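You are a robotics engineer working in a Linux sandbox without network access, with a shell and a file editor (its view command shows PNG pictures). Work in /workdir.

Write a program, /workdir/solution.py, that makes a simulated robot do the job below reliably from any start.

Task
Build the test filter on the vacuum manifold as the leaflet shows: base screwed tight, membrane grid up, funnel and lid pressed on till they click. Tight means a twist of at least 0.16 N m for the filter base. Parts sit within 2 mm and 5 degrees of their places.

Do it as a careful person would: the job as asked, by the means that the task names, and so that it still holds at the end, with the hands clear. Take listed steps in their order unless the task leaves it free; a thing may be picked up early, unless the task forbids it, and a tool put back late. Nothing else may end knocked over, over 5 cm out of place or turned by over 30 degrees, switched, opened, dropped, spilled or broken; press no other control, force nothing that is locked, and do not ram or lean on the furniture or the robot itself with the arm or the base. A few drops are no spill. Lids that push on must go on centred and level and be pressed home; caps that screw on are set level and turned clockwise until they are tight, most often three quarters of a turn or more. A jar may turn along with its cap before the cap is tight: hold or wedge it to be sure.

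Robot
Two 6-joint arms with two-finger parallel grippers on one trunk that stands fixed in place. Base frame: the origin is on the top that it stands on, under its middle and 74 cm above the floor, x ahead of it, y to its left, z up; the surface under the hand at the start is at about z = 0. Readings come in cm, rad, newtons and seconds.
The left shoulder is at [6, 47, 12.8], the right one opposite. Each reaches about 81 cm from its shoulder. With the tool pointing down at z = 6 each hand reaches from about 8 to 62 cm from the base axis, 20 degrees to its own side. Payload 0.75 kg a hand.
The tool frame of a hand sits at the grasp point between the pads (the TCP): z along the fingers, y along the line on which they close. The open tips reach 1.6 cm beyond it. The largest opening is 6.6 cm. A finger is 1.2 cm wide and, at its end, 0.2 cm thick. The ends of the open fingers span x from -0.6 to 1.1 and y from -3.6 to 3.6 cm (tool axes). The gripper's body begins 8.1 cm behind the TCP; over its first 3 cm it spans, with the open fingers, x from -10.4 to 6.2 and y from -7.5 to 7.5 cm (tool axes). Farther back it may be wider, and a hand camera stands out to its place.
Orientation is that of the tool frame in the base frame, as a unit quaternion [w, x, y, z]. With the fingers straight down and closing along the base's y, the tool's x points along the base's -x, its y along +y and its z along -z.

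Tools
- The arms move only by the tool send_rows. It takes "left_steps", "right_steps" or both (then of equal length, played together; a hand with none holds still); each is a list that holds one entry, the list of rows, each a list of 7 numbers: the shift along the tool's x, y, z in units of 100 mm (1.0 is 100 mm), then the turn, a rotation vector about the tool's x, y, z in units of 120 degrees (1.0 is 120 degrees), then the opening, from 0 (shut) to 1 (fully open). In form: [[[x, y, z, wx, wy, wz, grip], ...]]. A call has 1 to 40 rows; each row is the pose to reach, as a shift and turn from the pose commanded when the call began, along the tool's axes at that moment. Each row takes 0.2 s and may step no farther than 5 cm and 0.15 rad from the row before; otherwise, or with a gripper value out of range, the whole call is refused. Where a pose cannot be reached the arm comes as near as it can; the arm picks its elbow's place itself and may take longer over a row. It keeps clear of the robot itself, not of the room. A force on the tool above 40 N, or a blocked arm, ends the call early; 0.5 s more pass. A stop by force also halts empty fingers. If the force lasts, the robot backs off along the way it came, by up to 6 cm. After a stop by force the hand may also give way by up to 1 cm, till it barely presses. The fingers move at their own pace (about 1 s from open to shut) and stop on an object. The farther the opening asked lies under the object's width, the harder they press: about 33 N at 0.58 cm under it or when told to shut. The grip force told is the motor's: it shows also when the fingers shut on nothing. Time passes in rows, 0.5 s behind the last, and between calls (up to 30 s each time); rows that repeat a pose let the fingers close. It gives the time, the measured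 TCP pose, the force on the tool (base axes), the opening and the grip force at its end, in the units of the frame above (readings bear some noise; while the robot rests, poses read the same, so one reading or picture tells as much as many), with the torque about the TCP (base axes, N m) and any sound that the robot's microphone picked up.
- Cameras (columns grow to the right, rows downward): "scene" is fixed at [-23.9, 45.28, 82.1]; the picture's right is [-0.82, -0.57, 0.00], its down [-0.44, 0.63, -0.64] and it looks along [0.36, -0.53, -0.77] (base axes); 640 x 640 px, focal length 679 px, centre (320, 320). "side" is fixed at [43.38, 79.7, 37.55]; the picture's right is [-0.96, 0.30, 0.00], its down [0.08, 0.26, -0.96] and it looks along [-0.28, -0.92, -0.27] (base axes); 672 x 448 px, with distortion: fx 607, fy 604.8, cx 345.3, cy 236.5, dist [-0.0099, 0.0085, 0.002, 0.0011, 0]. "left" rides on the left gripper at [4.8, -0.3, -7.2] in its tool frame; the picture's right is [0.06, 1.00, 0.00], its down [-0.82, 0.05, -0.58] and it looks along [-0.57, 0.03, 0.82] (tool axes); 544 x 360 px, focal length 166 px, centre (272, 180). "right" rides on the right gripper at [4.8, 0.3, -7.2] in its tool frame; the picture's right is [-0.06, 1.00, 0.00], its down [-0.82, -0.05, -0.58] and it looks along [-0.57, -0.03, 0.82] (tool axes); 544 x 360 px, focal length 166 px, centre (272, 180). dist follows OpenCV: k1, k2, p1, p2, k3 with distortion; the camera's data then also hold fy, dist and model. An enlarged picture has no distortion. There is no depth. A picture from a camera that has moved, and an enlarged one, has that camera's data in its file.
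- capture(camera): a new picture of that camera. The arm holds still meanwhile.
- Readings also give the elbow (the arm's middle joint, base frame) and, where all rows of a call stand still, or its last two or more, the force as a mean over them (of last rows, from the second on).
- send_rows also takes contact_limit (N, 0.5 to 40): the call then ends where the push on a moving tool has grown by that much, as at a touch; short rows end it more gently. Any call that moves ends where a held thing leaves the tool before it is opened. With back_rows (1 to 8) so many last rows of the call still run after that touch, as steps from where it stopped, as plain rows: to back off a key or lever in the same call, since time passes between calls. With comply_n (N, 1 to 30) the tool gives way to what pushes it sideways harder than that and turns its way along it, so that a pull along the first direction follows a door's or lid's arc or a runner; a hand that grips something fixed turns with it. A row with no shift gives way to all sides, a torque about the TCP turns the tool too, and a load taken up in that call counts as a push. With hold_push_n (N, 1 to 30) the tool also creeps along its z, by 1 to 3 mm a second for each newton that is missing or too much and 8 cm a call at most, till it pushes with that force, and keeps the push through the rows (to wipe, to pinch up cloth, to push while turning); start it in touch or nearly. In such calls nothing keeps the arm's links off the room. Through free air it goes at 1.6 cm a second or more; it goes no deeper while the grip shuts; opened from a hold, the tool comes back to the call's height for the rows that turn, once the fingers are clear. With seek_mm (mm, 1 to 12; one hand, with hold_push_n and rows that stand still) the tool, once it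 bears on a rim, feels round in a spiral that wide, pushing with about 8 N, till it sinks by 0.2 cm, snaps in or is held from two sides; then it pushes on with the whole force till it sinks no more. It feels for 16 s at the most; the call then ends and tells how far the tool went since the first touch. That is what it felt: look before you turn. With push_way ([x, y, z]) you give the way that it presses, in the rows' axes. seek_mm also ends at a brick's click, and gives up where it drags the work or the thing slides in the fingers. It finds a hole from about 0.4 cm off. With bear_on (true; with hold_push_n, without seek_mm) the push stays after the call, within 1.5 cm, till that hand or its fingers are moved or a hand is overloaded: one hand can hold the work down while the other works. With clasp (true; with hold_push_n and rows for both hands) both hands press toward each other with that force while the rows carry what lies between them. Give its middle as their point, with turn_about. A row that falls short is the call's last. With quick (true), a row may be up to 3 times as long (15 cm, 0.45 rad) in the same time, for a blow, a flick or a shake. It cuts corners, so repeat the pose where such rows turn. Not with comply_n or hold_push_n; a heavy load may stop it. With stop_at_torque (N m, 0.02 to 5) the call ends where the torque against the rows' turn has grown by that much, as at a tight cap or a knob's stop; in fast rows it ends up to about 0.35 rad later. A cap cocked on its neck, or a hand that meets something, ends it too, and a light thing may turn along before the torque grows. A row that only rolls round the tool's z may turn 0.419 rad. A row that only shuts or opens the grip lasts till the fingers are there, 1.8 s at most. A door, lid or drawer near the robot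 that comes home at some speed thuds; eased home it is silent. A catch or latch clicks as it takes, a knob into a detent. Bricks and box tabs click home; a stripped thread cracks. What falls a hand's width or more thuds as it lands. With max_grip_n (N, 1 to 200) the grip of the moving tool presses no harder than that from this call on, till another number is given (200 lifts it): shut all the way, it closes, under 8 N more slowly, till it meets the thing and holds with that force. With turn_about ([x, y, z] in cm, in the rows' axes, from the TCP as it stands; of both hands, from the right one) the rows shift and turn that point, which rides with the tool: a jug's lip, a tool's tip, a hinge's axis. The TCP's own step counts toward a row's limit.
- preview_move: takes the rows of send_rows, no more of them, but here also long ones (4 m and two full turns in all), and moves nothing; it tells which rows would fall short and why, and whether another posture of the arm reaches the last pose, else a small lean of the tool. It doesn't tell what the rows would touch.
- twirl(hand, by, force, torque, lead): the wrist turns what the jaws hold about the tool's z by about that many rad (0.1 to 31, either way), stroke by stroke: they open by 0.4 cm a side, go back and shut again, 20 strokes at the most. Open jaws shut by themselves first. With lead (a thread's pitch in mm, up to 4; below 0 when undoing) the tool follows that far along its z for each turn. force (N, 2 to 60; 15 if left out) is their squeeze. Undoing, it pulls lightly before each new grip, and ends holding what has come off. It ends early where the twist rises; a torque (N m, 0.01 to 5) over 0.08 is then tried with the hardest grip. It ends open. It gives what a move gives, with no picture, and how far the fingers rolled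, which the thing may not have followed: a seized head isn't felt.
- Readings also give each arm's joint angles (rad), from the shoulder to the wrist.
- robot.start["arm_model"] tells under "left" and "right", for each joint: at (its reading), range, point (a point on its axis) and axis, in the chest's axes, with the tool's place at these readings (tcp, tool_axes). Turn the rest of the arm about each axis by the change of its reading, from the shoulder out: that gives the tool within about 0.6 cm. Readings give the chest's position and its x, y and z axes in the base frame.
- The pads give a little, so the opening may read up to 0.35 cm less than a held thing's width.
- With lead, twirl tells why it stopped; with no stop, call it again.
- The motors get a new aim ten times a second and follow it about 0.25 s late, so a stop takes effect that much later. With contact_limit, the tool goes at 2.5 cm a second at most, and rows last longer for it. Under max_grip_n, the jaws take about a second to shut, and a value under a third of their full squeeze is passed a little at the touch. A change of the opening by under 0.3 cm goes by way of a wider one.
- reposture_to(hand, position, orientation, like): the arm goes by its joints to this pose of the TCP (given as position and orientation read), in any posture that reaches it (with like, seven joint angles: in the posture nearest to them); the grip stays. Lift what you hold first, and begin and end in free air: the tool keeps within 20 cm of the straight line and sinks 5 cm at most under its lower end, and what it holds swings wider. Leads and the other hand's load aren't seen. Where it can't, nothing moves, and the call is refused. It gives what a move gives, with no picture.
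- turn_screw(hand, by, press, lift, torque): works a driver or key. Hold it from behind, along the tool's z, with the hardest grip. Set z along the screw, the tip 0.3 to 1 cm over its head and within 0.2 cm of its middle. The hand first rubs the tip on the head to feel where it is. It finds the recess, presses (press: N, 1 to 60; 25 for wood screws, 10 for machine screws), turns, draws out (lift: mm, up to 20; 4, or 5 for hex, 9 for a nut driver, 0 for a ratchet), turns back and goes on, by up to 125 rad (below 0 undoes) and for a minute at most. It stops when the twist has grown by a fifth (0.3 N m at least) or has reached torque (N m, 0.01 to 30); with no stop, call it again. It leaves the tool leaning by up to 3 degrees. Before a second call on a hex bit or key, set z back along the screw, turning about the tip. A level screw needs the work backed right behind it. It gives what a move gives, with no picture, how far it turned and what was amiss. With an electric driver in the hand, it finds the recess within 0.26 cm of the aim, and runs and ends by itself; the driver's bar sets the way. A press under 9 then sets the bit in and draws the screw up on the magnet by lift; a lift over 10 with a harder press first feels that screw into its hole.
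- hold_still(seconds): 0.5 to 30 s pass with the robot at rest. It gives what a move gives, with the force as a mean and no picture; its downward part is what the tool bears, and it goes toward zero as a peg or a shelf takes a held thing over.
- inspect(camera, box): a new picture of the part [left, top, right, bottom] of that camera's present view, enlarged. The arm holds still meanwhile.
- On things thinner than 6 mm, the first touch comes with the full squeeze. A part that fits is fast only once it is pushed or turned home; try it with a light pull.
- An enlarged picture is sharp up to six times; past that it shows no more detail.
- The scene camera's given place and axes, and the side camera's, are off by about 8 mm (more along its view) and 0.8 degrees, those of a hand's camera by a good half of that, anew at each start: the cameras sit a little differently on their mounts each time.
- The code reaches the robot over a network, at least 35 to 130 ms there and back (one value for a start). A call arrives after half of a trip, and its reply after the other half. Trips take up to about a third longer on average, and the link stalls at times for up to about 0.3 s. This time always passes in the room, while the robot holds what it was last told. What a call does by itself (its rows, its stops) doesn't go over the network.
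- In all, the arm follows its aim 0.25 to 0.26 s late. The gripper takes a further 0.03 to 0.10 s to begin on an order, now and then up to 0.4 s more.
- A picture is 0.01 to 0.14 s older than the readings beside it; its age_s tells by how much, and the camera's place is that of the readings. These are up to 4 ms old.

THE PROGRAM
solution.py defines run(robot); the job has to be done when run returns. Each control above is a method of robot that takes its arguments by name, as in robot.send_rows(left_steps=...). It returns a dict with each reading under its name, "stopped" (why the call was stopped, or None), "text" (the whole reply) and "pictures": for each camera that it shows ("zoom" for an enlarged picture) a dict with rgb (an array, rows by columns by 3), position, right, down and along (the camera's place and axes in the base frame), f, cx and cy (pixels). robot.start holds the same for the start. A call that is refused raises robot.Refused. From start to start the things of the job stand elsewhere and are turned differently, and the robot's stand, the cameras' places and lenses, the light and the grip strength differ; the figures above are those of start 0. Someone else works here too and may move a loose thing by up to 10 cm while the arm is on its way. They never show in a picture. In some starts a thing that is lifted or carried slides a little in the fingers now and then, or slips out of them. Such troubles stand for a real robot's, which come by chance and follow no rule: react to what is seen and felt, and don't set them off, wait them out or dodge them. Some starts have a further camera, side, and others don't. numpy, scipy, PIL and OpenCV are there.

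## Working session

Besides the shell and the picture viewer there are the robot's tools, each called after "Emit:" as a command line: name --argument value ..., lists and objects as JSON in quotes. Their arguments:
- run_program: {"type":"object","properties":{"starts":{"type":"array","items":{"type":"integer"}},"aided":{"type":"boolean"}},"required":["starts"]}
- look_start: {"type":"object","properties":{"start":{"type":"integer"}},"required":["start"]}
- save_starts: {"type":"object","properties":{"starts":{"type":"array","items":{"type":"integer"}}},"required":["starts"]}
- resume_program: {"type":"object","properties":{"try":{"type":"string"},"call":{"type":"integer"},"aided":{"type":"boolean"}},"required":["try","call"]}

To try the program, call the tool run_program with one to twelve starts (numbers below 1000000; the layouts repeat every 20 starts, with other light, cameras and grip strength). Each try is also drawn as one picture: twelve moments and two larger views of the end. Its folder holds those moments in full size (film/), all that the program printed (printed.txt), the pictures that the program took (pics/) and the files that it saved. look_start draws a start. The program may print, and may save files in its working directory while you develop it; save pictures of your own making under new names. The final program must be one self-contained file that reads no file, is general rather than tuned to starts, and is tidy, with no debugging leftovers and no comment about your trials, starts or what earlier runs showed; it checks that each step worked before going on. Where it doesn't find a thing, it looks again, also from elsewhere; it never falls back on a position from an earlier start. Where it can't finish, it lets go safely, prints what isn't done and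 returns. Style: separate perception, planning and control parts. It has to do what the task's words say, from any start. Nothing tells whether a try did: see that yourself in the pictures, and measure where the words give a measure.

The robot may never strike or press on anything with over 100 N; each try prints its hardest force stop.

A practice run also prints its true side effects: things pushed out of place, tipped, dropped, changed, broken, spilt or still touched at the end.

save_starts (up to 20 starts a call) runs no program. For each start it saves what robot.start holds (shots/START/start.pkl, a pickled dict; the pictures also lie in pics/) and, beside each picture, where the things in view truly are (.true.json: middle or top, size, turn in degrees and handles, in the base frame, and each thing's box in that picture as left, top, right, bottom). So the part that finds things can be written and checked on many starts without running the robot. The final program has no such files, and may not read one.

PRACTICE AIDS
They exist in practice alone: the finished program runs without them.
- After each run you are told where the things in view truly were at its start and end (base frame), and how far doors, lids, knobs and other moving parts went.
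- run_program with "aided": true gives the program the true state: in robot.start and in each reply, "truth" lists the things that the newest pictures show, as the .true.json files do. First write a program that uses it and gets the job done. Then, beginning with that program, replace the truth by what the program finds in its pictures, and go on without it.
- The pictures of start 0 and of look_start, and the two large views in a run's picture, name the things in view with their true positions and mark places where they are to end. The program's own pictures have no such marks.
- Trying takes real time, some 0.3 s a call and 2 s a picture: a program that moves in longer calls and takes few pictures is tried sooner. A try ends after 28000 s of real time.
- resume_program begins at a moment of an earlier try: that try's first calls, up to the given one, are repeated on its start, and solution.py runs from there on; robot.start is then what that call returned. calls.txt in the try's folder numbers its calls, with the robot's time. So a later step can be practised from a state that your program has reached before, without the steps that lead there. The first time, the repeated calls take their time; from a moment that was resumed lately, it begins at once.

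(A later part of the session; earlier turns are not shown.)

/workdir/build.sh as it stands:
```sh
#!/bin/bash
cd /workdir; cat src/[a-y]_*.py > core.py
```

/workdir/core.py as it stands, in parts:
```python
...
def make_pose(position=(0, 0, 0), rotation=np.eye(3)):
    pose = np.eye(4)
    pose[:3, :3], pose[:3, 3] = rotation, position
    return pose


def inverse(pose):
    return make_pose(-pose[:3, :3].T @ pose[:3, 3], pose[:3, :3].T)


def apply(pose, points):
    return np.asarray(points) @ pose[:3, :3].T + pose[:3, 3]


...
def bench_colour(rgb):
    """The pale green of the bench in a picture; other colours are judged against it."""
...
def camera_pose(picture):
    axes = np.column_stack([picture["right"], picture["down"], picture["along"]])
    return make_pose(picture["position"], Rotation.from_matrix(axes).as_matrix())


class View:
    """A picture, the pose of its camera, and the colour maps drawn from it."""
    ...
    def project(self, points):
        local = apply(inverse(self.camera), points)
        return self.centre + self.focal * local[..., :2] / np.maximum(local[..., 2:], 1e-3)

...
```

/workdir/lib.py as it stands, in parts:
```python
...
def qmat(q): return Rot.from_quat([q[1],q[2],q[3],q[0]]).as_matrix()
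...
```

Emit:
run_program --starts '[0,1,3,14,7,19]' --aided true

```text
start 0: the program ran to its end; ended at 122 s after 127 calls; force stops 0; side effects: none; picture: runs/006_start0/film.png
truly, at the start (base frame, cm): support disc middle [31.2, 22.0, 0.5], turned 89.0 degrees; membrane ring middle [16.1, -36.8, 0.5], turned -167.0 degrees; filter base middle [28.6, -19.3, 1.8], turned 140.0 degrees; filter funnel middle [28.5, 1.0, 3.8], turned 145.0 degrees; vented lid middle [10.1, 32.0, 1.3], turned 159.0 degrees; leaflet middle [51.2, -4.2, 13.3], turned -89.0 degrees
truly, at the end (base frame, cm): support disc middle [31.2, 22.0, 0.5], turned 89.0 degrees; membrane ring middle [16.1, -36.8, 0.5], turned -167.0 degrees; filter base middle [28.6, -19.3, 1.8], turned 140.0 degrees; filter funnel middle [28.5, 1.0, 3.8], turned 145.0 degrees; vented lid middle [10.1, 32.0, 1.3], turned 159.0 degrees
 58.8 err [-0.07  0.24 -0.62] [0.34 0.11 0.  ] F [-8.0, 14.0, -6.8] None
left t 59.7 err [0.   0.11 0.64] [-0.46 -0.11  0.  ] F [-9.3, 17.7, -8.5] None
left t 62.1 err [ 0.33 -0.89 -0.14] [-0.46 -0.23  0.23] F [2.0, -6.5, 3.7] None
left t 63.1 err [-0.07  0.32  0.46] [-0.92 -0.34 -0.34] F [-0.9, 0.1, 4.8] None
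left t 65.5 err [-0.19  0.13  2.06] [-0.11 -0.11  0.11] F [1.1, 0.3, 5.4] None
left t 68.1 err [-0.01  0.05 -1.05] [1.72 0.46 0.23] F [-0.3, -3.0, -5.9] None
left t 69.2 err [-0.3   0.17  0.46] [-0.8  -0.34 -0.57] F [-3.7, 6.2, -4.4] None
left t 70.9 err [-0.07 -0.12 -0.14] [-0.69  0.34  0.11] F [-4.4, 0.4, -8.4] None
right t 73.5 err [-0.21 -0.1  -0.34] [-0.46 -0.46  0.11] F [-2.7, -9.9, -6.9] None
right t 76.0 err [ 0.    0.03 -0.07] [-0.69  0.11  0.11] F [1.8, 7.0, 3.2] None
right t 78.3 err [0.32 0.02 0.02] [-0.23  0.34  0.11] F [1.9, 5.5, 3.4] None
right t 80.4 err [-0.07  0.03  0.16] [ 0.11 -0.11 -0.34] F [2.5, 4.5, 3.0] None
right t 82.6 err [-0.13 -0.08 -1.41] [-1.15  0.34  0.11] F [-0.6, 0.6, -5.1] None
right t 85.8 err [0.03 0.11 0.33] [0.04 0.11 0.23] F [3.1, 11.9, 0.4] None
right t 89.9 err [ 0.06 -0.06 -0.04] [ 0.23 -0.28 -0.38] F [3.3, 12.2, 1.5] None
right t 93.0 err [-0.22 -0.2   1.2 ] [ 1.15 -0.34  0.57] F [-5.2, -14.7, -5.2] None
right t 95.8 err [ 0.17  0.24 -0.5 ] [-1.03  0.69 -0.34] F [4.4, 8.7, 2.8] None
right t 98.5 err [-0.25 -0.26  0.81] [ 1.26 -0.57  0.34] F [-4.5, -9.9, -4.2] None
right t 100.8 err [ 0.35  0.26 -1.21] [-0.8   0.11 -0.23] F [3.4, 12.4, 0.7] None
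right t 103.1 err [-0.32 -0.33  1.11] [ 0.92 -0.23 -0.23] F [-3.5, -10.8, -6.6] None
right t 104.8 err [ 0.17  0.6  -0.57] [-0.92  1.15  0.34] F [5.4, 7.5, 3.1] None
right t 105.8 err [ 0.05 -0.08  0.86] [ 1.15 -0.8   0.11] F [1.8, 2.8, 3.1] None
right t 108.1 err [ 0.23 -0.04  0.49] [ 0.23 -0.34  0.11] F [1.1, 1.4, 4.3] None
right t 110.9 err [ 0.1  -0.1  -1.83] [-1.26  1.15 -0.11] F [0.3, 1.2, -4.5] None
right t 111.9 err [-0.04  0.09  0.09] [-0.23  0.34  0.  ] F [0.6, -0.3, -5.7] None
right t 113.7 err [0.22 0.27 0.62] [ 1.37 -1.26  0.  ] F [2.4, 4.7, 4.5] None
right t 115.0 err [-0.1  -0.1   0.39] [ 0.69 -0.57  0.  ] F [-0.9, -1.2, 5.4] None
right t 117.1 err [-0.05 -0.07  5.44] [ 0.46 -0.34  0.  ] F [-2.2, 0.2, 4.1] None
right t 119.7 err [-0.22 -0.14 -0.93] [-0.92  1.03 -0.11] F [1.4, 0.9, -5.4] None
right t 120.5 err [0.02 0.01 0.13] [-0.23 -0.11 -0.11] F [1.0, 1.0, -5.1] None
right t 122.0 err [-0.25 -0.02  0.12] [ 0.57 -0.46  0.23] F [-4.5, -0.5, -6.9] None

start 1: the program ran to its end; ended at 118 s after 127 calls; force stops 0; side effects: none; picture: runs/006_start1/film.png
truly, at the start (base frame, cm): support disc middle [32.0, 16.6, 0.5], turned -159.0 degrees; membrane ring middle [6.0, -33.7, 0.5], turned -25.0 degrees; filter base middle [1.5, -14.9, 1.8], turned -6.0 degrees; filter funnel middle [19.5, 15.7, 3.8], turned 66.0 degrees; vented lid middle [0.2, 23.3, 1.3], turned -119.0 degrees; leaflet middle [43.5, -14.8, 13.3], turned -103.0 degrees
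truly, at the end (base frame, cm): support disc middle [32.0, 16.6, 0.5], turned -159.0 degrees; membrane ring middle [6.0, -33.7, 0.5], turned -25.0 degrees; filter base middle [1.5, -14.9, 1.8], turned -6.0 degrees; filter funnel middle [19.5, 15.7, 3.8], turned 66.0 degrees; vented lid middle [0.2, 23.3, 1.3], turned -119.0 degrees; leaflet middle [43.5, -14.8, 13.3], turned -103.0 degrees
 55.0 err [ 0.01  0.03 -1.49] [ 1.95  0.8  -0.11] F [-0.5, -1.2, -6.2] None
left t 55.9 err [0.03 0.01 0.03] [0.34 0.34 0.11] F [0.0, -1.0, -6.5] None
left t 57.8 err [ 0.1  -0.43  0.38] [-1.37 -1.15  0.23] F [-2.2, -8.5, 1.1] None
left t 59.0 err [-0.13  0.11  0.74] [-0.92 -0.11  0.  ] F [-0.8, 0.3, 4.4] None
left t 61.2 err [-0.06 -0.01  0.23] [-0.34  0.    0.  ] F [-0.8, -0.7, 4.4] None
left t 63.9 err [ 0.14  0.   -1.14] [ 1.95 -0.46  0.  ] F [-0.3, -0.9, -5.6] None
left t 65.3 err [-0.31  0.22  0.57] [-0.92  0.69 -0.34] F [-3.0, 7.5, -5.0] None
left t 67.3 err [ 0.11 -0.14 -0.31] [-0.8   0.46  0.11] F [-4.3, 0.7, -6.7] None
right t 70.1 err [ 0.03 -0.11 -0.33] [-0.34 -0.23 -0.11] F [-2.9, -10.9, -6.2] None
right t 72.4 err [0.03 0.21 0.12] [-0.46 -0.23  0.  ] F [1.0, 3.1, 3.8] None
right t 74.7 err [ 0.19 -0.04 -0.39] [-0.46  0.11 -0.23] F [3.6, 6.6, 2.1] None
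right t 76.8 err [0.05 0.03 0.2 ] [-0.11  0.11  0.  ] F [2.0, 5.9, 2.0] None
right t 78.8 err [-0.06 -0.15 -1.27] [-1.15  0.34  0.11] F [1.2, 0.7, -4.9] None
right t 81.9 err [0.02 0.24 0.64] [ 0.54 -0.2   0.48] F [2.9, 9.7, 2.4] None
right t 86.0 err [-0.06 -0.02  0.02] [ 0.29 -0.14 -0.48] F [3.1, 8.4, 1.9] None
right t 89.0 err [-0.28 -0.12  0.96] [ 0.69 -0.34  0.8 ] F [-4.7, -15.1, -5.3] None
right t 91.7 err [ 0.02  0.27 -0.84] [-0.8   0.92 -0.57] F [4.0, 8.1, 1.7] None
right t 94.1 err [-0.04 -0.4   1.  ] [ 1.15 -0.23 -0.11] F [-3.1, -8.7, -4.3] None
right t 96.4 err [ 0.15  0.46 -1.4 ] [-1.15  0.11  0.  ] F [2.5, 8.5, -0.6] None
right t 98.7 err [-0.18 -0.31  0.32] [ 0.34 -0.11 -0.23] F [-1.8, -4.0, -4.1] None
right t 100.5 err [0.24 0.33 0.24] [ 0.23 -0.46  0.11] F [-1.2, 8.3, 2.3] None
right t 101.7 err [-0.09 -0.12  1.  ] [ 1.49 -0.23  0.23] F [0.7, 0.8, 3.1] None
right t 104.0 err [-0.15  0.    0.22] [ 0.34  0.23 -0.11] F [0.2, 0.8, 3.3] None
right t 106.6 err [-0.12  0.09 -1.31] [-1.83  0.   -0.11] F [-1.2, 0.4, -3.7] None
right t 108.0 err [-0.11 -0.21  0.9 ] [1.26 0.   0.23] F [-2.1, -6.9, -4.4] None
right t 109.8 err [0.25 0.41 0.11] [ 0.69  0.11 -0.34] F [1.2, 4.1, 2.5] None
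right t 111.1 err [-0.03 -0.22  0.28] [ 0.46 -0.23  0.34] F [1.5, -1.8, 4.0] None
right t 113.1 err [-0.02 -0.17  5.85] [0.34 0.   0.34] F [-1.0, -1.3, 4.1] None
right t 115.6 err [-0.02 -0.07 -0.74] [-1.26  0.    0.  ] F [-0.7, 0.9, -4.0] None
right t 116.8 err [-0.33 -0.19  0.28] [ 0.34  0.23 -0.11] F [-3.6, -3.5, -2.8] None
right t 118.2 err [ 0.1   0.13 -0.08] [ 0.8   0.23 -0.34] F [-3.9, -0.6, -6.1] None

start 3: the program ran to its end; ended at 110 s after 127 calls; force stops 0; side effects: none; picture: runs/006_start3/film.png
truly, at the start (base frame, cm): support disc middle [30.8, 11.8, 0.5], turned 0.0 degrees; membrane ring middle [12.6, -25.7, 0.5], turned 63.0 degrees; filter base middle [29.6, -10.3, 1.8], turned -116.0 degrees; filter funnel middle [9.5, 32.3, 3.8], turned 40.0 degrees; vented lid middle [0.6, 20.4, 1.3], turned -17.0 degrees; leaflet middle [48.9, -1.4, 13.3], turned -89.0 degrees
truly, at the end (base frame, cm): support disc middle [30.8, 11.8, 0.5], turned 0.0 degrees; membrane ring middle [12.6, -25.7, 0.5], turned 63.0 degrees; filter base middle [29.6, -10.3, 1.8], turned -116.0 degrees; filter funnel middle [9.5, 32.3, 3.8], turned 40.0 degrees; vented lid middle [7.9, 24.1, 1.3], turned -19.0 degrees
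err [ 0.14  0.01 -0.91] [ 1.6   0.69 -0.11] F [-1.2, -0.9, -6.8] None
left t 51.3 err [-0.34  0.36  0.41] [-0.46  0.11 -0.23] F [-2.9, 5.9, -5.0] None
left t 52.9 err [ 0.77 -0.23  0.24] [ 0.23 -0.46  0.46] F [1.2, 8.1, -4.0] None
left t 54.0 err [-0.09 -0.67  0.59] [-1.15 -0.23 -0.11] F [0.1, -1.2, 5.5] None
left t 56.2 err [-0.1   0.03  0.02] [-0.23  0.23 -0.11] F [-0.5, -2.2, 4.4] None
left t 58.7 err [-0.09  0.18 -1.32] [ 2.18 -0.23 -0.11] F [-0.2, -0.8, -6.5] None
left t 60.0 err [-0.43  0.23  0.83] [-1.38  0.34 -0.11] F [-2.4, 8.1, -5.6] None
left t 62.0 err [-0.03 -0.1  -0.53] [-0.57  0.8   0.  ] F [-2.9, 0.4, -7.7] None
right t 65.2 err [ 0.   -2.08 -0.05] [-0.57 -0.46  0.23] F [-1.5, -7.1, -2.0] None
right t 67.4 err [ 0.03  0.04 -1.51] [-2.06  0.34  0.11] F [5.9, 19.0, 4.9] None
right t 69.5 err [ 0.06 -0.1  -0.38] [-0.34 -0.11 -0.34] F [4.9, 17.8, 2.1] None
right t 71.4 err [0.02 0.02 0.08] [ 0.23 -0.23 -0.11] F [4.4, 17.2, 2.9] None
right t 73.4 err [-0.12 -0.04  0.08] [0.34 0.11 0.34] F [-0.7, -3.0, -3.7] None
right t 76.2 err [-0.01  0.09  0.67] [0.51 0.06 0.12] F [2.3, 7.1, 1.4] None
right t 80.1 err [0.01 0.1  0.69] [ 0.48 -0.31 -0.48] F [-0.7, -2.6, 1.0] None
right t 82.4 err [-3.2  -4.94 -1.33] [ 0.46 -0.35 24.82] F [-2.2, -3.5, -0.2] None
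right t 85.2 err [-0.01  0.34 -1.26] [-1.15  0.46  0.11] F [5.2, 12.7, 1.1] None
right t 87.6 err [ 0.26 -0.43  1.4 ] [ 1.38 -0.34 -0.23] F [-5.8, -17.7, -5.9] None
right t 89.7 err [ 0.08  0.35 -1.71] [-1.72  0.34  0.34] F [-1.4, -4.3, -4.5] None
right t 91.6 err [-2.28 -0.04 -2.22] [ 0.57 -0.23  0.  ] F [-1.5, -5.0, -0.9] None
right t 93.3 err [ 0.13  0.25 -1.05] [-0.92  0.92 -0.11] F [6.9, 10.4, 3.3] None
right t 94.3 err [ 0.08 -0.09  0.86] [ 0.69 -0.11 -0.23] F [3.2, 6.9, 1.8] None
right t 96.4 err [0.36 0.44 0.81] [ 0.92 -0.69  0.34] F [1.8, 1.6, 3.2] None
right t 98.9 err [-0.21 -0.34 -2.  ] [-1.83  1.37  0.  ] F [-0.2, 0.0, -4.4] None
right t 99.7 err [0.11 0.04 0.07] [-0.34  0.23  0.  ] F [0.4, -0.3, -5.2] None
right t 101.4 err [0.3  0.19 0.84] [ 1.72 -1.26 -0.23] F [2.2, 5.7, 2.7] None
right t 102.6 err [-0.22 -0.35  0.44] [ 0.57 -0.57 -0.11] F [0.8, -0.1, 3.3] None
right t 104.7 err [-0.18  0.24  0.08] [ 0.11 -0.11  0.34] F [0.1, 0.5, 3.2] None
right t 107.2 err [-0.17 -0.25 -0.9 ] [-1.26  0.57 -0.23] F [-0.3, 1.1, -4.6] None
right t 107.9 err [-0.29 -0.1   0.69] [ 0.92 -0.23  0.11] F [-2.1, -4.4, -4.7] None
right t 109.7 err [ 0.14  0.18 -0.21] [ 0.46  0.11 -0.11] F [-3.7, -1.2, -6.1] None

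start 14: the program ran to its end; ended at 110 s after 127 calls; force stops 0; side effects: none; picture: runs/006_start14/film.png
truly, at the start (base frame, cm): support disc middle [10.3, 6.3, 0.5], turned 103.0 degrees; membrane ring middle [18.9, -41.1, 0.5], turned -3.0 degrees; filter base middle [25.1, -23.9, 1.8], turned -106.0 degrees; filter funnel middle [11.9, 24.0, 3.8], turned -71.0 degrees; vented lid middle [22.7, 10.4, 1.3], turned -148.0 degrees; leaflet middle [46.3, -11.5, 13.3], turned -87.0 degrees
truly, at the end (base frame, cm): support disc middle [12.8, 10.8, 0.5], turned 97.0 degrees; membrane ring middle [18.9, -41.1, 0.5], turned -3.0 degrees; filter base middle [25.1, -23.9, 1.8], turned -106.0 degrees; filter funnel middle [11.9, 24.0, 3.8], turned -71.0 degrees; vented lid middle [22.7, 10.4, 1.3], turned -148.0 degrees; leaflet middle [46.3, -11.5, 13.3], turned -87.0 degrees

left t 52.4 err [-0.01  0.09 -1.1 ] [ 1.49  0.46 -0.11] F [-1.4, -0.9, -6.3] None
left t 53.4 err [-0.21  0.15  0.6 ] [-0.92 -0.23  0.23] F [-3.3, 5.3, -4.4] None
left t 54.8 err [-0.18  0.07  0.11] [-0.34  0.11  0.23] F [-4.5, 9.5, -5.0] None
left t 55.9 err [ 0.28 -0.4   0.55] [-0.23  0.11 -0.23] F [0.7, -2.3, 4.1] None
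left t 58.0 err [ 0.24 -0.01  0.14] [ 0.34 -0.11 -0.11] F [2.0, -2.4, 3.2] None
left t 60.6 err [-0.04  0.27 -1.82] [1.95 0.69 0.23] F [-1.7, 0.5, -5.2] None
left t 61.3 err [ 0.01 -0.02  0.  ] [0.23 0.   0.11] F [-1.0, 0.1, -5.9] None
left t 63.7 err [-0.04  0.22 -0.33] [-1.83  0.46 -0.34] F [-0.1, -0.8, -6.4] None
right t 66.2 err [ 0.   -0.27  0.04] [-0.46 -0.46  0.34] F [-3.7, -9.9, -5.6] None
right t 68.4 err [0.02 0.26 0.2 ] [ 0.   -0.23  0.11] F [0.1, 3.0, 3.3] None
right t 70.4 err [ 0.19 -0.06 -0.11] [-0.11  0.11 -0.34] F [1.5, 4.4, 3.9] None
right t 72.3 err [ 0.01 -0.06  0.13] [ 0.34  0.   -0.34] F [0.9, 3.0, 2.6] None
right t 74.2 err [ 0.02 -0.06 -0.96] [-0.92  0.34  0.  ] F [-1.0, -3.5, -3.2] None
right t 77.0 err [-0.07  0.24  0.33] [ 0.28 -0.23  0.48] F [0.0, 0.3, -0.7] None
right t 80.9 err [-0.14  0.03 -0.2 ] [ 0.07  0.15 -0.7 ] F [2.4, 8.0, 1.6] None
right t 83.8 err [-0.32 -0.18  0.86] [ 0.57 -0.23  0.69] F [-4.8, -14.4, -4.2] None
right t 86.2 err [ 0.11  0.29 -0.86] [-0.92  0.34 -0.23] F [3.6, 9.0, 1.4] None
right t 88.5 err [ 0.15 -0.58  1.01] [ 1.15 -0.34 -0.34] F [-3.9, -10.0, -3.8] None
right t 90.5 err [ 0.19  0.26 -1.57] [-1.72  0.57  0.11] F [1.7, 3.7, -2.3] None
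right t 92.6 err [-0.48 -0.02  0.4 ] [ 0.34 -0.11  0.23] F [-1.5, -3.7, -3.8] None
right t 94.4 err [0.25 0.23 0.23] [0.57 0.34 0.23] F [5.3, 6.2, 3.3] None
right t 95.5 err [ 0.   -0.17  0.95] [ 1.72 -0.8  -0.34] F [1.1, -0.8, 3.9] None
right t 97.6 err [ 0.02 -0.03  0.24] [0. 0. 0.] F [0.8, 0.5, 2.9] None
right t 100.0 err [-0.01  0.02 -1.45] [-1.49  1.15  0.  ] F [1.6, 0.5, -3.9] None
right t 100.8 err [-0.01  0.03  0.08] [ 0.   -0.23  0.  ] F [1.7, 1.0, -6.4] None
right t 102.4 err [0.34 0.29 0.49] [ 1.15 -0.92  0.  ] F [5.2, 2.4, 2.0] None
right t 103.5 err [-0.31 -0.21  0.39] [ 0.57 -0.8  -0.11] F [-1.7, -1.7, 3.9] None
right t 105.6 err [ 0.   -0.03  0.23] [ 0.11  0.11 -0.11] F [0.7, -2.0, 4.8] None
right t 108.0 err [-0.06  0.13 -0.87] [-0.92  1.49  0.  ] F [2.3, 0.3, -5.2] None
right t 108.8 err [-0.02 -0.01  0.15] [-0.23 -0.11  0.  ] F [0.6, 2.1, -4.5] None
right t 110.0 err [-0.31 -0.17  0.31] [ 0.57 -0.92  0.23] F [-3.6, -0.4, -4.9] None

start 7: the program ran to its end; ended at 110 s after 127 calls; force stops 0; side effects: none; picture: runs/006_start7/film.png
truly, at the start (base frame, cm): support disc middle [15.5, -33.2, 0.5], turned 70.0 degrees; membrane ring middle [30.1, 22.3, 0.5], turned 76.0 degrees; filter base middle [20.6, 4.8, 1.8], turned 36.0 degrees; filter funnel middle [28.2, -21.6, 3.8], turned -65.0 degrees; vented lid middle [30.2, -8.8, 1.3], turned 12.0 degrees
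truly, at the end (base frame, cm): support disc middle [8.9, -34.3, 0.5], turned 64.0 degrees; membrane ring middle [30.1, 22.3, 0.5], turned 76.0 degrees; filter base middle [20.6, 4.8, 1.8], turned 36.0 degrees; filter funnel middle [28.2, -21.6, 3.8], turned -65.0 degrees; vented lid middle [30.2, -8.8, 1.3], turned 12.0 degrees
1.1 err [-0.04  0.08 -1.65] [1.37 1.15 0.34] F [0.4, -1.2, -4.7] None
left t 51.9 err [-0.02 -0.15  0.03] [0.46 0.46 0.  ] F [1.3, -0.1, -6.4] None
left t 53.6 err [-0.11  0.19 -0.28] [-1.38 -0.11 -0.34] F [1.8, -0.9, -5.1] None
right t 56.9 err [ 0.09 -0.7  -0.5 ] [-1.03 -0.69  0.11] F [-1.1, -9.4, -3.4] None
right t 59.1 err [-0.11  0.3  -1.9 ] [-2.29  0.23  0.  ] F [4.0, 23.5, 4.9] None
right t 61.1 err [0.15 0.05 0.21] [-0.11 -0.11 -0.11] F [3.0, 20.3, 2.9] None
right t 62.9 err [-0.13  0.01  0.05] [ 0.23 -0.11 -0.11] F [2.6, 19.2, 2.4] None
right t 64.8 err [-0.19 -0.2  -0.39] [-0.46  0.11  0.34] F [-1.4, -3.3, -5.8] None
right t 67.6 err [-0.04  0.22  0.73] [0.76 0.09 0.34] F [2.2, 15.3, 3.8] None
right t 71.5 err [ 0.07 -0.03  0.07] [ 0.32  0.12 -0.85] F [1.2, 5.6, 0.1] None
right t 74.0 err [-2.59 -4.18 -0.25] [ 1.04 -0.35 20.51] F [-1.9, -8.3, -0.4] None
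right t 76.6 err [ 0.03  0.44 -1.58] [-1.26  0.34 -0.11] F [3.8, 15.0, 2.2] None
right t 79.1 err [ 0.06 -0.33  1.75] [ 1.72 -0.46 -0.46] F [-5.3, -20.2, -7.0] None
right t 81.1 err [ 0.14  0.07 -0.32] [0.   0.   0.34] F [-2.9, -19.1, -8.1] None
right t 83.3 err [-1.1  -0.17 -1.01] [ 0.   -0.11  0.11] F [-0.9, -13.0, -5.2] None
right t 86.0 err [-0.07  0.4   0.02] [ 0.11  0.23 -0.23] F [3.2, 5.5, 3.0] None
right t 87.2 err [-0.01 -0.2   0.73] [ 0.92 -0.34 -0.34] F [-0.9, -0.3, 4.8] None
right t 89.2 err [0.39 0.04 0.44] [ 0.34 -0.34  0.11] F [0.3, 0.5, 4.5] None
right t 91.7 err [ 0.28 -0.06 -1.  ] [-1.72  1.15  0.11] F [1.4, 1.3, -6.6] None
right t 92.4 err [-0.12 -0.06  0.15] [-0.11  0.34  0.23] F [0.9, 2.1, -5.8] None
right t 94.0 err [-0.45 -0.65  0.99] [ 0.92 -0.69 -0.34] F [-6.5, -5.5, -4.7] None
right t 94.9 err [0.33 0.37 0.5 ] [ 0.34 -0.34 -0.11] F [0.2, 0.2, 4.8] None
right t 97.0 err [0.16 0.21 0.06] [ 0.34 -0.23  0.  ] F [0.6, 1.1, 5.2] None
right t 99.2 err [-0.04 -0.11 -1.61] [-1.83  1.72 -0.11] F [1.0, -0.1, -5.9] None
right t 100.0 err [0.04 0.05 0.11] [-0.34  0.34 -0.11] F [0.8, -0.2, -5.4] None
right t 101.3 err [-0.36 -0.18  1.22] [ 1.37 -1.37  0.34] F [-6.4, -11.4, -5.9] None
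right t 102.5 err [-0.03  0.55  0.6 ] [ 0.69 -0.46  0.11] F [-0.2, 2.4, 3.3] None
right t 104.5 err [ 0.01 -0.04  0.23] [-0.11  0.    0.  ] F [0.8, 1.6, 3.4] None
right t 107.0 err [ 0.14 -0.14 -2.02] [-2.18  1.37  0.  ] F [-1.1, 0.3, -5.7] None
right t 107.8 err [ 0.15 -0.14  0.13] [-0.23  0.11  0.  ] F [0.5, 0.0, -5.8] None
right t 110.1 err [-0.39 -0.1  -0.05] [ 2.41 -0.92 -0.11] F [6.4, 1.5, 4.7] None

start 19: the program ran to its end; ended at 109 s after 127 calls; force stops 0; side effects: none; picture: runs/006_start19/film.png
truly, at the start (base frame, cm): support disc middle [5.0, -14.6, 0.5], turned 107.0 degrees; membrane ring middle [24.3, 10.7, 0.5], turned -101.0 degrees; filter base middle [15.3, 12.8, 1.8], turned -94.0 degrees; filter funnel middle [23.4, -4.0, 3.8], turned 62.0 degrees; vented lid middle [30.6, -34.7, 1.3], turned 159.0 degrees
truly, at the end (base frame, cm): support disc middle [5.0, -14.6, 0.5], turned 107.0 degrees; membrane ring middle [24.3, 10.7, 0.5], turned -101.0 degrees; filter base middle [15.3, 12.9, 1.8], turned -94.0 degrees; filter funnel middle [23.4, -4.0, 3.8], turned 62.0 degrees; vented lid middle [30.6, -34.7, 1.3], turned 159.0 degrees
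.8] None
left t 51.4 err [ 0.48 -0.46 -1.72] [1.95 1.03 0.23] F [0.5, 0.7, -4.6] None
left t 52.4 err [-0.03 -0.22  0.34] [-0.23 -0.34 -0.34] F [5.4, -9.7, 1.5] None
left t 54.7 err [-0.15  0.33 -0.46] [-1.49  0.46  0.  ] F [1.1, -0.7, -4.4] None
right t 57.3 err [-0.09 -0.6  -0.79] [-0.8  -0.46  0.34] F [-1.3, -10.9, -6.2] None
right t 59.4 err [0.11 0.25 0.62] [ 0.57 -0.34  0.11] F [0.1, 0.6, 3.0] None
right t 61.5 err [0.15 0.17 0.33] [-0.34 -0.11  0.  ] F [1.0, 1.3, 4.0] None
right t 63.3 err [-0.07  0.1   0.07] [0.   0.   0.11] F [1.2, 1.7, 4.4] None
right t 65.1 err [-0.16 -0.06 -1.59] [-1.49  0.34 -0.11] F [-0.3, -2.8, -5.2] None
right t 68.1 err [-0.1   0.16  0.13] [-0.18  0.19  0.38] F [0.5, 8.6, -1.9] None
right t 71.9 err [ 0.05 -0.05  0.03] [-0.08  0.22 -0.48] F [0.7, 10.0, -0.6] None
right t 74.8 err [-0.06 -0.2   1.34] [ 1.83 -0.23  0.69] F [-3.2, -15.1, -4.6] None
right t 77.2 err [-0.52  0.7  -0.32] [-0.92  0.34 -0.34] F [2.8, 9.6, 1.5] None
right t 79.3 err [-0.15 -0.54  0.67] [ 1.15 -0.46 -0.11] F [-2.4, -10.0, -4.7] None
right t 81.4 err [ 0.49 -0.03 -1.32] [-1.95  0.23  0.23] F [0.4, 0.5, -4.7] None
right t 83.5 err [0.03 0.13 0.07] [ 0.34 -0.11  0.34] F [-0.6, -2.5, -5.0] None
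right t 84.8 err [ 0.48 -0.15  0.28] [ 0.8  -0.23 -0.34] F [1.0, 9.3, 2.9] None
right t 86.0 err [-0.27  0.09  1.  ] [ 1.49 -0.23  0.11] F [0.5, 0.9, 4.6] None
right t 88.2 err [0.22 0.21 0.06] [0.23 0.23 0.11] F [-0.2, 0.4, 4.5] None
right t 90.7 err [-0.22 -0.19 -1.67] [-1.83  0.    0.11] F [0.7, -0.4, -4.6] None
right t 91.8 err [-0.36 -0.24  1.08] [ 1.38  0.   -0.11] F [-1.3, -8.5, -5.9] None
right t 93.3 err [-0.01  0.02 -0.1 ] [0.11 0.23 0.  ] F [-5.2, -11.6, -5.3] None
right t 94.0 err [0.15 0.36 0.84] [0.34 0.11 0.  ] F [0.5, 1.9, 4.4] None
right t 96.1 err [-0.07 -0.17  0.04] [ 0.   -0.34  0.  ] F [2.1, 0.7, 3.9] None
right t 98.3 err [ 0.09  0.08 -1.32] [-1.26  0.34  0.  ] F [-2.8, -6.0, -5.6] None
right t 99.1 err [ 0.14 -0.04 -0.62] [-1.26  0.34  0.  ] F [-0.5, -1.0, -5.3] None
right t 101.2 err [0.01 0.53 0.3 ] [1.72 0.11 0.11] F [7.6, 4.2, 2.3] None
right t 102.4 err [-0.04 -0.29  0.96] [ 0.92 -0.69 -0.23] F [-0.4, -0.4, 5.0] None
right t 104.4 err [0.07 0.09 0.04] [ 0.11 -0.11 -0.23] F [1.4, 0.0, 4.3] None
right t 106.9 err [-0.02  0.21 -1.2 ] [-0.92  1.83  0.23] F [1.3, 0.4, -5.6] None
right t 107.6 err [-0.03 -0.05  0.08] [-0.11  0.    0.23] F [0.2, 0.9, -6.1] None
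right t 109.0 err [ 0.21 -0.22 -0.21] [ 0.46 -0.34 -0.34] F [1.1, 0.2, -6.0] None
```

```bash
cd /workdir; ls runs; grep -h -v "None" runs/0{06,07,08,09,10,11}*/printed.txt | cut -c1-250
```

```text
002_start10
003_start0
004_start0
005_start0
006_start0
006_start1
006_start14
006_start19
006_start3
006_start7
manifold [18.2 -5.5  0. ] 1.6231562043547263
manifold [18.1 -4.5  0. ] 1.5707963267948963
manifold [17.9 -4.9  0. ] 1.5184364492350666
manifold [11.7 -5.6  0. ] 1.5707963267948963
manifold [18.   4.9  0. ] 1.5446163880149817
manifold [11.8  5.   0. ] 1.5446163880149817grep: runs/007*/printed.txt: No such file or directory
grep: runs/008*/printed.txt: No such file or directory
grep: runs/009*/printed.txt: No such file or directory
grep: runs/010*/printed.txt: No such file or directory
grep: runs/011*/printed.txt: No such file or directory
```

```bash
cd /workdir
cat >> lib.py <<'EOF'
def draw(view,contours,pose,img=None,col=(0,0,255),scale=2):
    import core as C
    img=cv2.resize(view.rgb[:,:,::-1],None,fx=scale,fy=scale,interpolation=cv2.INTER_CUBIC) if img is None else img
    for c in contours:
        for u in view.project(C.apply(pose,c.points)):
            if np.all(abs(u)<1e4): cv2.circle(img,tuple(int(x) for x in np.round(((u+0.5)*scale-0.5)*16)),16,col,-1,cv2.LINE_AA,4)
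    return img
def L(f): return pickle.load(open(f,'rb'))
EOF
cat > t_fing.py <<'EOF'
from lib import *
import core as C
for h in ['left','right']:
  for r in sorted(glob.glob('runs/006*')):
    d=L(f'{r}/fing_{h}.pkl'); p=d['pic']; la=d['last']; T=C.make_pose(la[h+'_position'],qmat(la[h+'_orientation']))
    cam=C.inverse(T)@C.camera_pose(p); v=C.View(p,C.bench_colour(L(f'{r}/wide_{h}.pkl')['pic']['rgb']),cam)
    m=(v.channels['dark']>0.5).astype(np.uint8); cs,_=cv2.findContours(m,cv2.RETR_EXTERNAL,cv2.CHAIN_APPROX_NONE)
    o=''
    for c in sorted(sorted(cs,key=cv2.contourArea)[-2:],key=lambda c:c[:,0,0].mean()):
        a=cv2.approxPolyDP(c,1.8,True)[:,0]; a=a[(abs(a[:,0]-272)<220)&(a[:,1]<330)]
        for u in a:
            dd=cam[:3,:3]@np.r_[(u-v.centre)/v.focal,1]; s=(np.sign(dd[1])*3.3-cam[1,3])/dd[1]; o+=f'{u}{cam[:3,3]+s*dd} '
        o+='| '
    print(h,r[-7:],cam[:3,3],o)
EOF
python3 t_fing.py; python3 -c "
from lib import *
for r in sorted(glob.glob('runs/006*'))[:2]:
  for n in ['wide_left','fing_left','man_left_0','man_left_3']:
    import core as C; print(n,C.bench_colour(L(f'{r}/{n}.pkl')['pic']['rgb']))
"
```

```text
left _start0 [ 4.86 -0.18 -7.17] [110 140][ 1.12 -3.3   1.17] [ 58 320][-0.49 -3.3  -2.34] [ 62 323][-0.64 -3.3  -2.26] [ 87 323][-1.45 -3.3  -1.52] [ 89 321][-1.49 -3.3  -1.43] [ 97 323][-1.85 -3.3  -1.15] [109 317][-2.27 -3.3  -0.58] [ 76 312][-0.88 -3.3  -1.78] [ 65 308][-0.5  -3.3  -2.06] [ 64 305][-0.42 -3.3  -2.06] [117 180][ 0.17 -3.3   1.19] | [449   0][4.01 3.3  2.12] [409 130][1.26 3.3  2.44] [410 136][1.17 3.3  2.28] [418 137][1.36 3.3  1.78] [424 142][1.41 3.3  1.38] [439 167][1.35 3.3  0.32] [417 160][0.94 3.3  1.48] [407 140][1.02 3.3  2.4 ] [403 150][0.72 3.3  2.49] [402 176][0.21 3.3  2.11] [397 199][-0.39  3.3   2.03]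 [490 116][ 2.78  3.3  -0.81] [488 103][ 2.92  3.3  -0.62] [489  94][ 3.04  3.3  -0.56] [485  93][ 3.01  3.3  -0.43] [486  90][ 3.06  3.3  -0.43] [481  89][ 3.02  3.3  -0.26] [485  83][ 3.14  3.3  -0.32] [483  77][ 3.19  3.3  -0.2 ] [487  75][ 3.25  3.3  -0.3 ] [486  67][ 3.34  3.3  -0.18] [482  65][ 3.34  3.3  -0.03] [483  61][ 3.4   3.3  -0.02] [487  58][ 3.46  3.3  -0.12] [490  60][ 3.46  3.3  -0.23] [483  52][3.51 3.3  0.08] [481  31][3.77 3.3  0.38] [476  32][3.72 3.3  0.54] [476  26][3.8  3.3  0.61] [482  18][3.94 3.3  0.49] [478  18][3.92 3.3  0.63] [474  27][3.78 3.3  0.68] [468  20][3.84 3.3  0.99] [463  19][3.82 3.3  1.21] [459  22][3.75 3.3  1.35] [455  19][3.76 3.3  1.57] [453  21][3.72 3.3  1.64] [451  16][3.78 3.3  1.8 ] [453  13][3.84 3.3  1.74] [450   9][3.88 3.3  1.94] [454   4][3.98 3.3  1.82] | 
left _start1 [ 4.67 -0.22 -7.15] [125 140][ 0.57 -3.3   1.98] [132 182][-0.56 -3.3   2.05] | [437  58][2.75 3.3  2.02] [412 135][0.98 3.3  2.27] [420 141][1.08 3.3  1.7 ] [437 167][1.05 3.3  0.49] [428 193][0.43 3.3  0.53] [429 201][0.33 3.3  0.37] [483 143][ 2.13  3.3  -0.83] [481 136][ 2.19  3.3  -0.7 ] [484 131][ 2.29  3.3  -0.73] [478 124][ 2.31  3.3  -0.48] [480 117][ 2.42  3.3  -0.46] [473 111][ 2.42  3.3  -0.17] [472 106][ 2.47  3.3  -0.08] [462  99][2.45 3.3  0.36] [467  95][2.56 3.3  0.22] [467  91][2.62 3.3  0.27] [463  89][2.6  3.3  0.44] [460  82][2.66 3.3  0.64] [462  79][2.73 3.3  0.6 ] [460  77][2.73 3.3  0.71] [455  79][2.65 3.3  0.89] [450  68][2.75 3.3  1.25] [444  71][2.63 3.3  1.49] [440  62][2.72 3.3  1.81] [437  63][2.67 3.3  1.95] | 
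left start14 [ 4.86 -0.14 -7.2 ] [119 164][ 0.36 -3.3   1.52] [111 164][ 0.59 -3.3   1.05] [125 205][-0.71 -3.3   1.49] | [428  37][3.22 3.3  2.61] [429  41][3.16 3.3  2.49] [424  47][3.  3.3 2.7] [402 139][0.91 3.3  2.62] [410 144][1.04 3.3  2.01] [437 184][1.07 3.3  0.06] [417 179][0.64 3.3  1.06] [413 184][0.44 3.3  1.19] [401 159][0.51 3.3  2.33] [397 157][0.41 3.3  2.65] [396 166][0.21 3.3  2.55] [413 185][0.43 3.3  1.18] [406 218][-0.36  3.3   1.03] [489 141][ 2.47  3.3  -1.15] [486 132][ 2.55  3.3  -0.97] [481 133][ 2.48  3.3  -0.84] [481 126][ 2.56  3.3  -0.77] [475 126][ 2.49  3.3  -0.59] [477 118][ 2.62  3.3  -0.56] [472 115][ 2.6   3.3  -0.37] [476 113][ 2.67  3.3  -0.48] [470 106][ 2.69  3.3  -0.2 ] [472  98][ 2.82  3.3  -0.18] [468  95][ 2.81  3.3  -0.01] [469  92][ 2.86  3.3  -0.01] [462  91][2.8  3.3  0.26] [465  84][2.93 3.3  0.23] [457  78][2.92 3.3  0.61] [460  77][2.97 3.3  0.5 ] [455  75][2.94 3.3  0.73] [456  71][3.01 3.3  0.74] [451  68][3.   3.3  0.99] [455  59][3.17 3.3  0.93] [451  56][3.17 3.3  1.14] [444  56][3.1  3.3  1.47] [443  52][3.15 3.3  1.57] [438  50][3.12 3.3  1.86] [440  46][3.21 3.3  1.81] [432  47][3.1  3.3  2.23] [434  44][3.17 3.3  2.16] [428  42][3.14 3.3  2.54] [433  37][3.28 3.3  2.32] | 
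left start19 [ 4.8  -0.14 -7.16] [146 155][-0.51 -3.3   3.73] [151 192][-1.74 -3.3   3.82] | [415 170][0.68 3.3  1.34] [405 204][-0.21  3.3   1.36] | 
left _start3 [ 4.69 -0.2  -7.15] [141 140][ 0.07 -3.3   3.18] [ 61 158][ 1.6  -3.3  -1.08] [ 55 152][ 1.76 -3.3  -1.22] [ 88 326][-1.64 -3.3  -1.6 ] [ 95 315][-1.71 -3.3  -1.24] [ 98 318][-1.89 -3.3  -1.16] [118 319][-2.86 -3.3  -0.27] [136 317][-3.95 -3.3   0.82] [141 311][-4.17 -3.3   1.25] [101 303][-1.73 -3.3  -0.89] [100 299][-1.62 -3.3  -0.89] [146 177][-1.03 -3.3   3.22] | [416 158][0.7  3.3  1.67] [406 193][-0.22  3.3   1.68] | 
left _start7 [ 4.74 -0.25 -7.12] [142 144][ 0.04 -3.3   3.13] [137 143][ 0.25 -3.3   2.73] [147 182][-1.08 -3.3   3.17] | [419 162][0.71 3.3  1.56] [408 198][-0.25  3.3   1.6 ] | 
right _start0 [ 4.81  0.31 -7.23] [146 206][-0.8  -3.3   2.23] [137 170][ 0.22 -3.3   2.28] [132 170][ 0.38 -3.3   1.97] [ 65 195][ 1.49 -3.3  -1.13] | [417 155][0.56 3.3  1.52] [410 191][-0.43  3.3   1.64] | 
right _start1 [ 4.86  0.05 -7.25] [135 173][ 0.58 -3.3   1.42] [145 209][-0.39 -3.3   1.42] | [430 159][0.53 3.3  1.35] [426 198][-0.38  3.3   1.2 ] [469 302][-0.88  3.3  -1.66] [471 314][-1.02  3.3  -1.82] [476 319][-0.94  3.3  -2.01] [440 157][0.83 3.3  0.82] | 
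right start14 [ 4.77  0.28 -7.25] [136 152][ 0.55 -3.3   2.43] [145 191][-0.5  -3.3   2.34] | [425 138][1.02 3.3  1.23] [418 178][0.04 3.3  1.28] [456 269][-0.4   3.3  -1.36] [457 279][-0.53  3.3  -1.48] [461 281][-0.44  3.3  -1.63] | 
right start19 [ 4.62  0.28 -7.24] [117 167][ 0.59 -3.3   1.16] [ 97 172][ 0.98 -3.3   0.19] [129 205][-0.41 -3.3   1.2 ] | [416 149][0.42 3.3  1.6 ] [410 190][-0.63  3.3   1.59] [424 149][0.65 3.3  1.1 ] | 
right _start3 [ 4.83  0.23 -7.23] [79 92][ 2.7  -3.3   0.34] [72 95][ 2.74 -3.3   0.05] [69 93][ 2.79 -3.3  -0.03] [67 96][ 2.78 -3.3  -0.13] [63 94][ 2.84 -3.3  -0.24] [56 99][ 2.85 -3.3  -0.51] [133 201][-0.15 -3.3   1.33] [128 183][ 0.33 -3.3   1.34] [137 167][ 0.33 -3.3   2.14] [139 154][ 0.51 -3.3   2.49] [137 150][ 0.65 -3.3   2.42] [113 153][ 1.22 -3.3   1.01] [102 151][ 1.48 -3.3   0.53] [127 146][ 1.   -3.3   1.86] [129 143][ 1.   -3.3   2.03] [112 137][ 1.5  -3.3   1.19] [111 126][ 1.7 -3.3  1.3] [102 116][ 2.02 -3.3   1.  ] [ 98 115][ 2.1  -3.3   0.83] [101 112][ 2.1  -3.3   1.01] [100 105][ 2.22 -3.3   1.06] [ 98 104][ 2.27 -3.3   0.98] [ 95 108][ 2.25 -3.3   0.79] [ 92 102][ 2.39 -3.3   0.74] | [439 141][1.3  3.3  0.59] [431 183][0.36 3.3  0.61] [445 140][1.44 3.3  0.31] | 
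right _start7 [ 4.86  0.24 -7.27] [100 151][ 1.55 -3.3   0.44] [ 92 151][ 1.7  -3.3   0.12] [112 191][ 0.67 -3.3   0.41] | [400 131][0.45 3.3  3.16] [395 175][-0.81  3.3   3.15] | 
wide_left [-0.03 -0.17  5.25]
fing_left [-0.04 -0.17  5.13]
man_left_0 [-0.03 -0.17  5.21]
man_left_3 [-0.03 -0.18  5.09]
wide_left [-0.11 -0.13  4.91]
fing_left [-0.12 -0.13  4.82]
man_left_0 [-0.11 -0.13  4.75]
man_left_3 [-0.12 -0.13  4.71]
```

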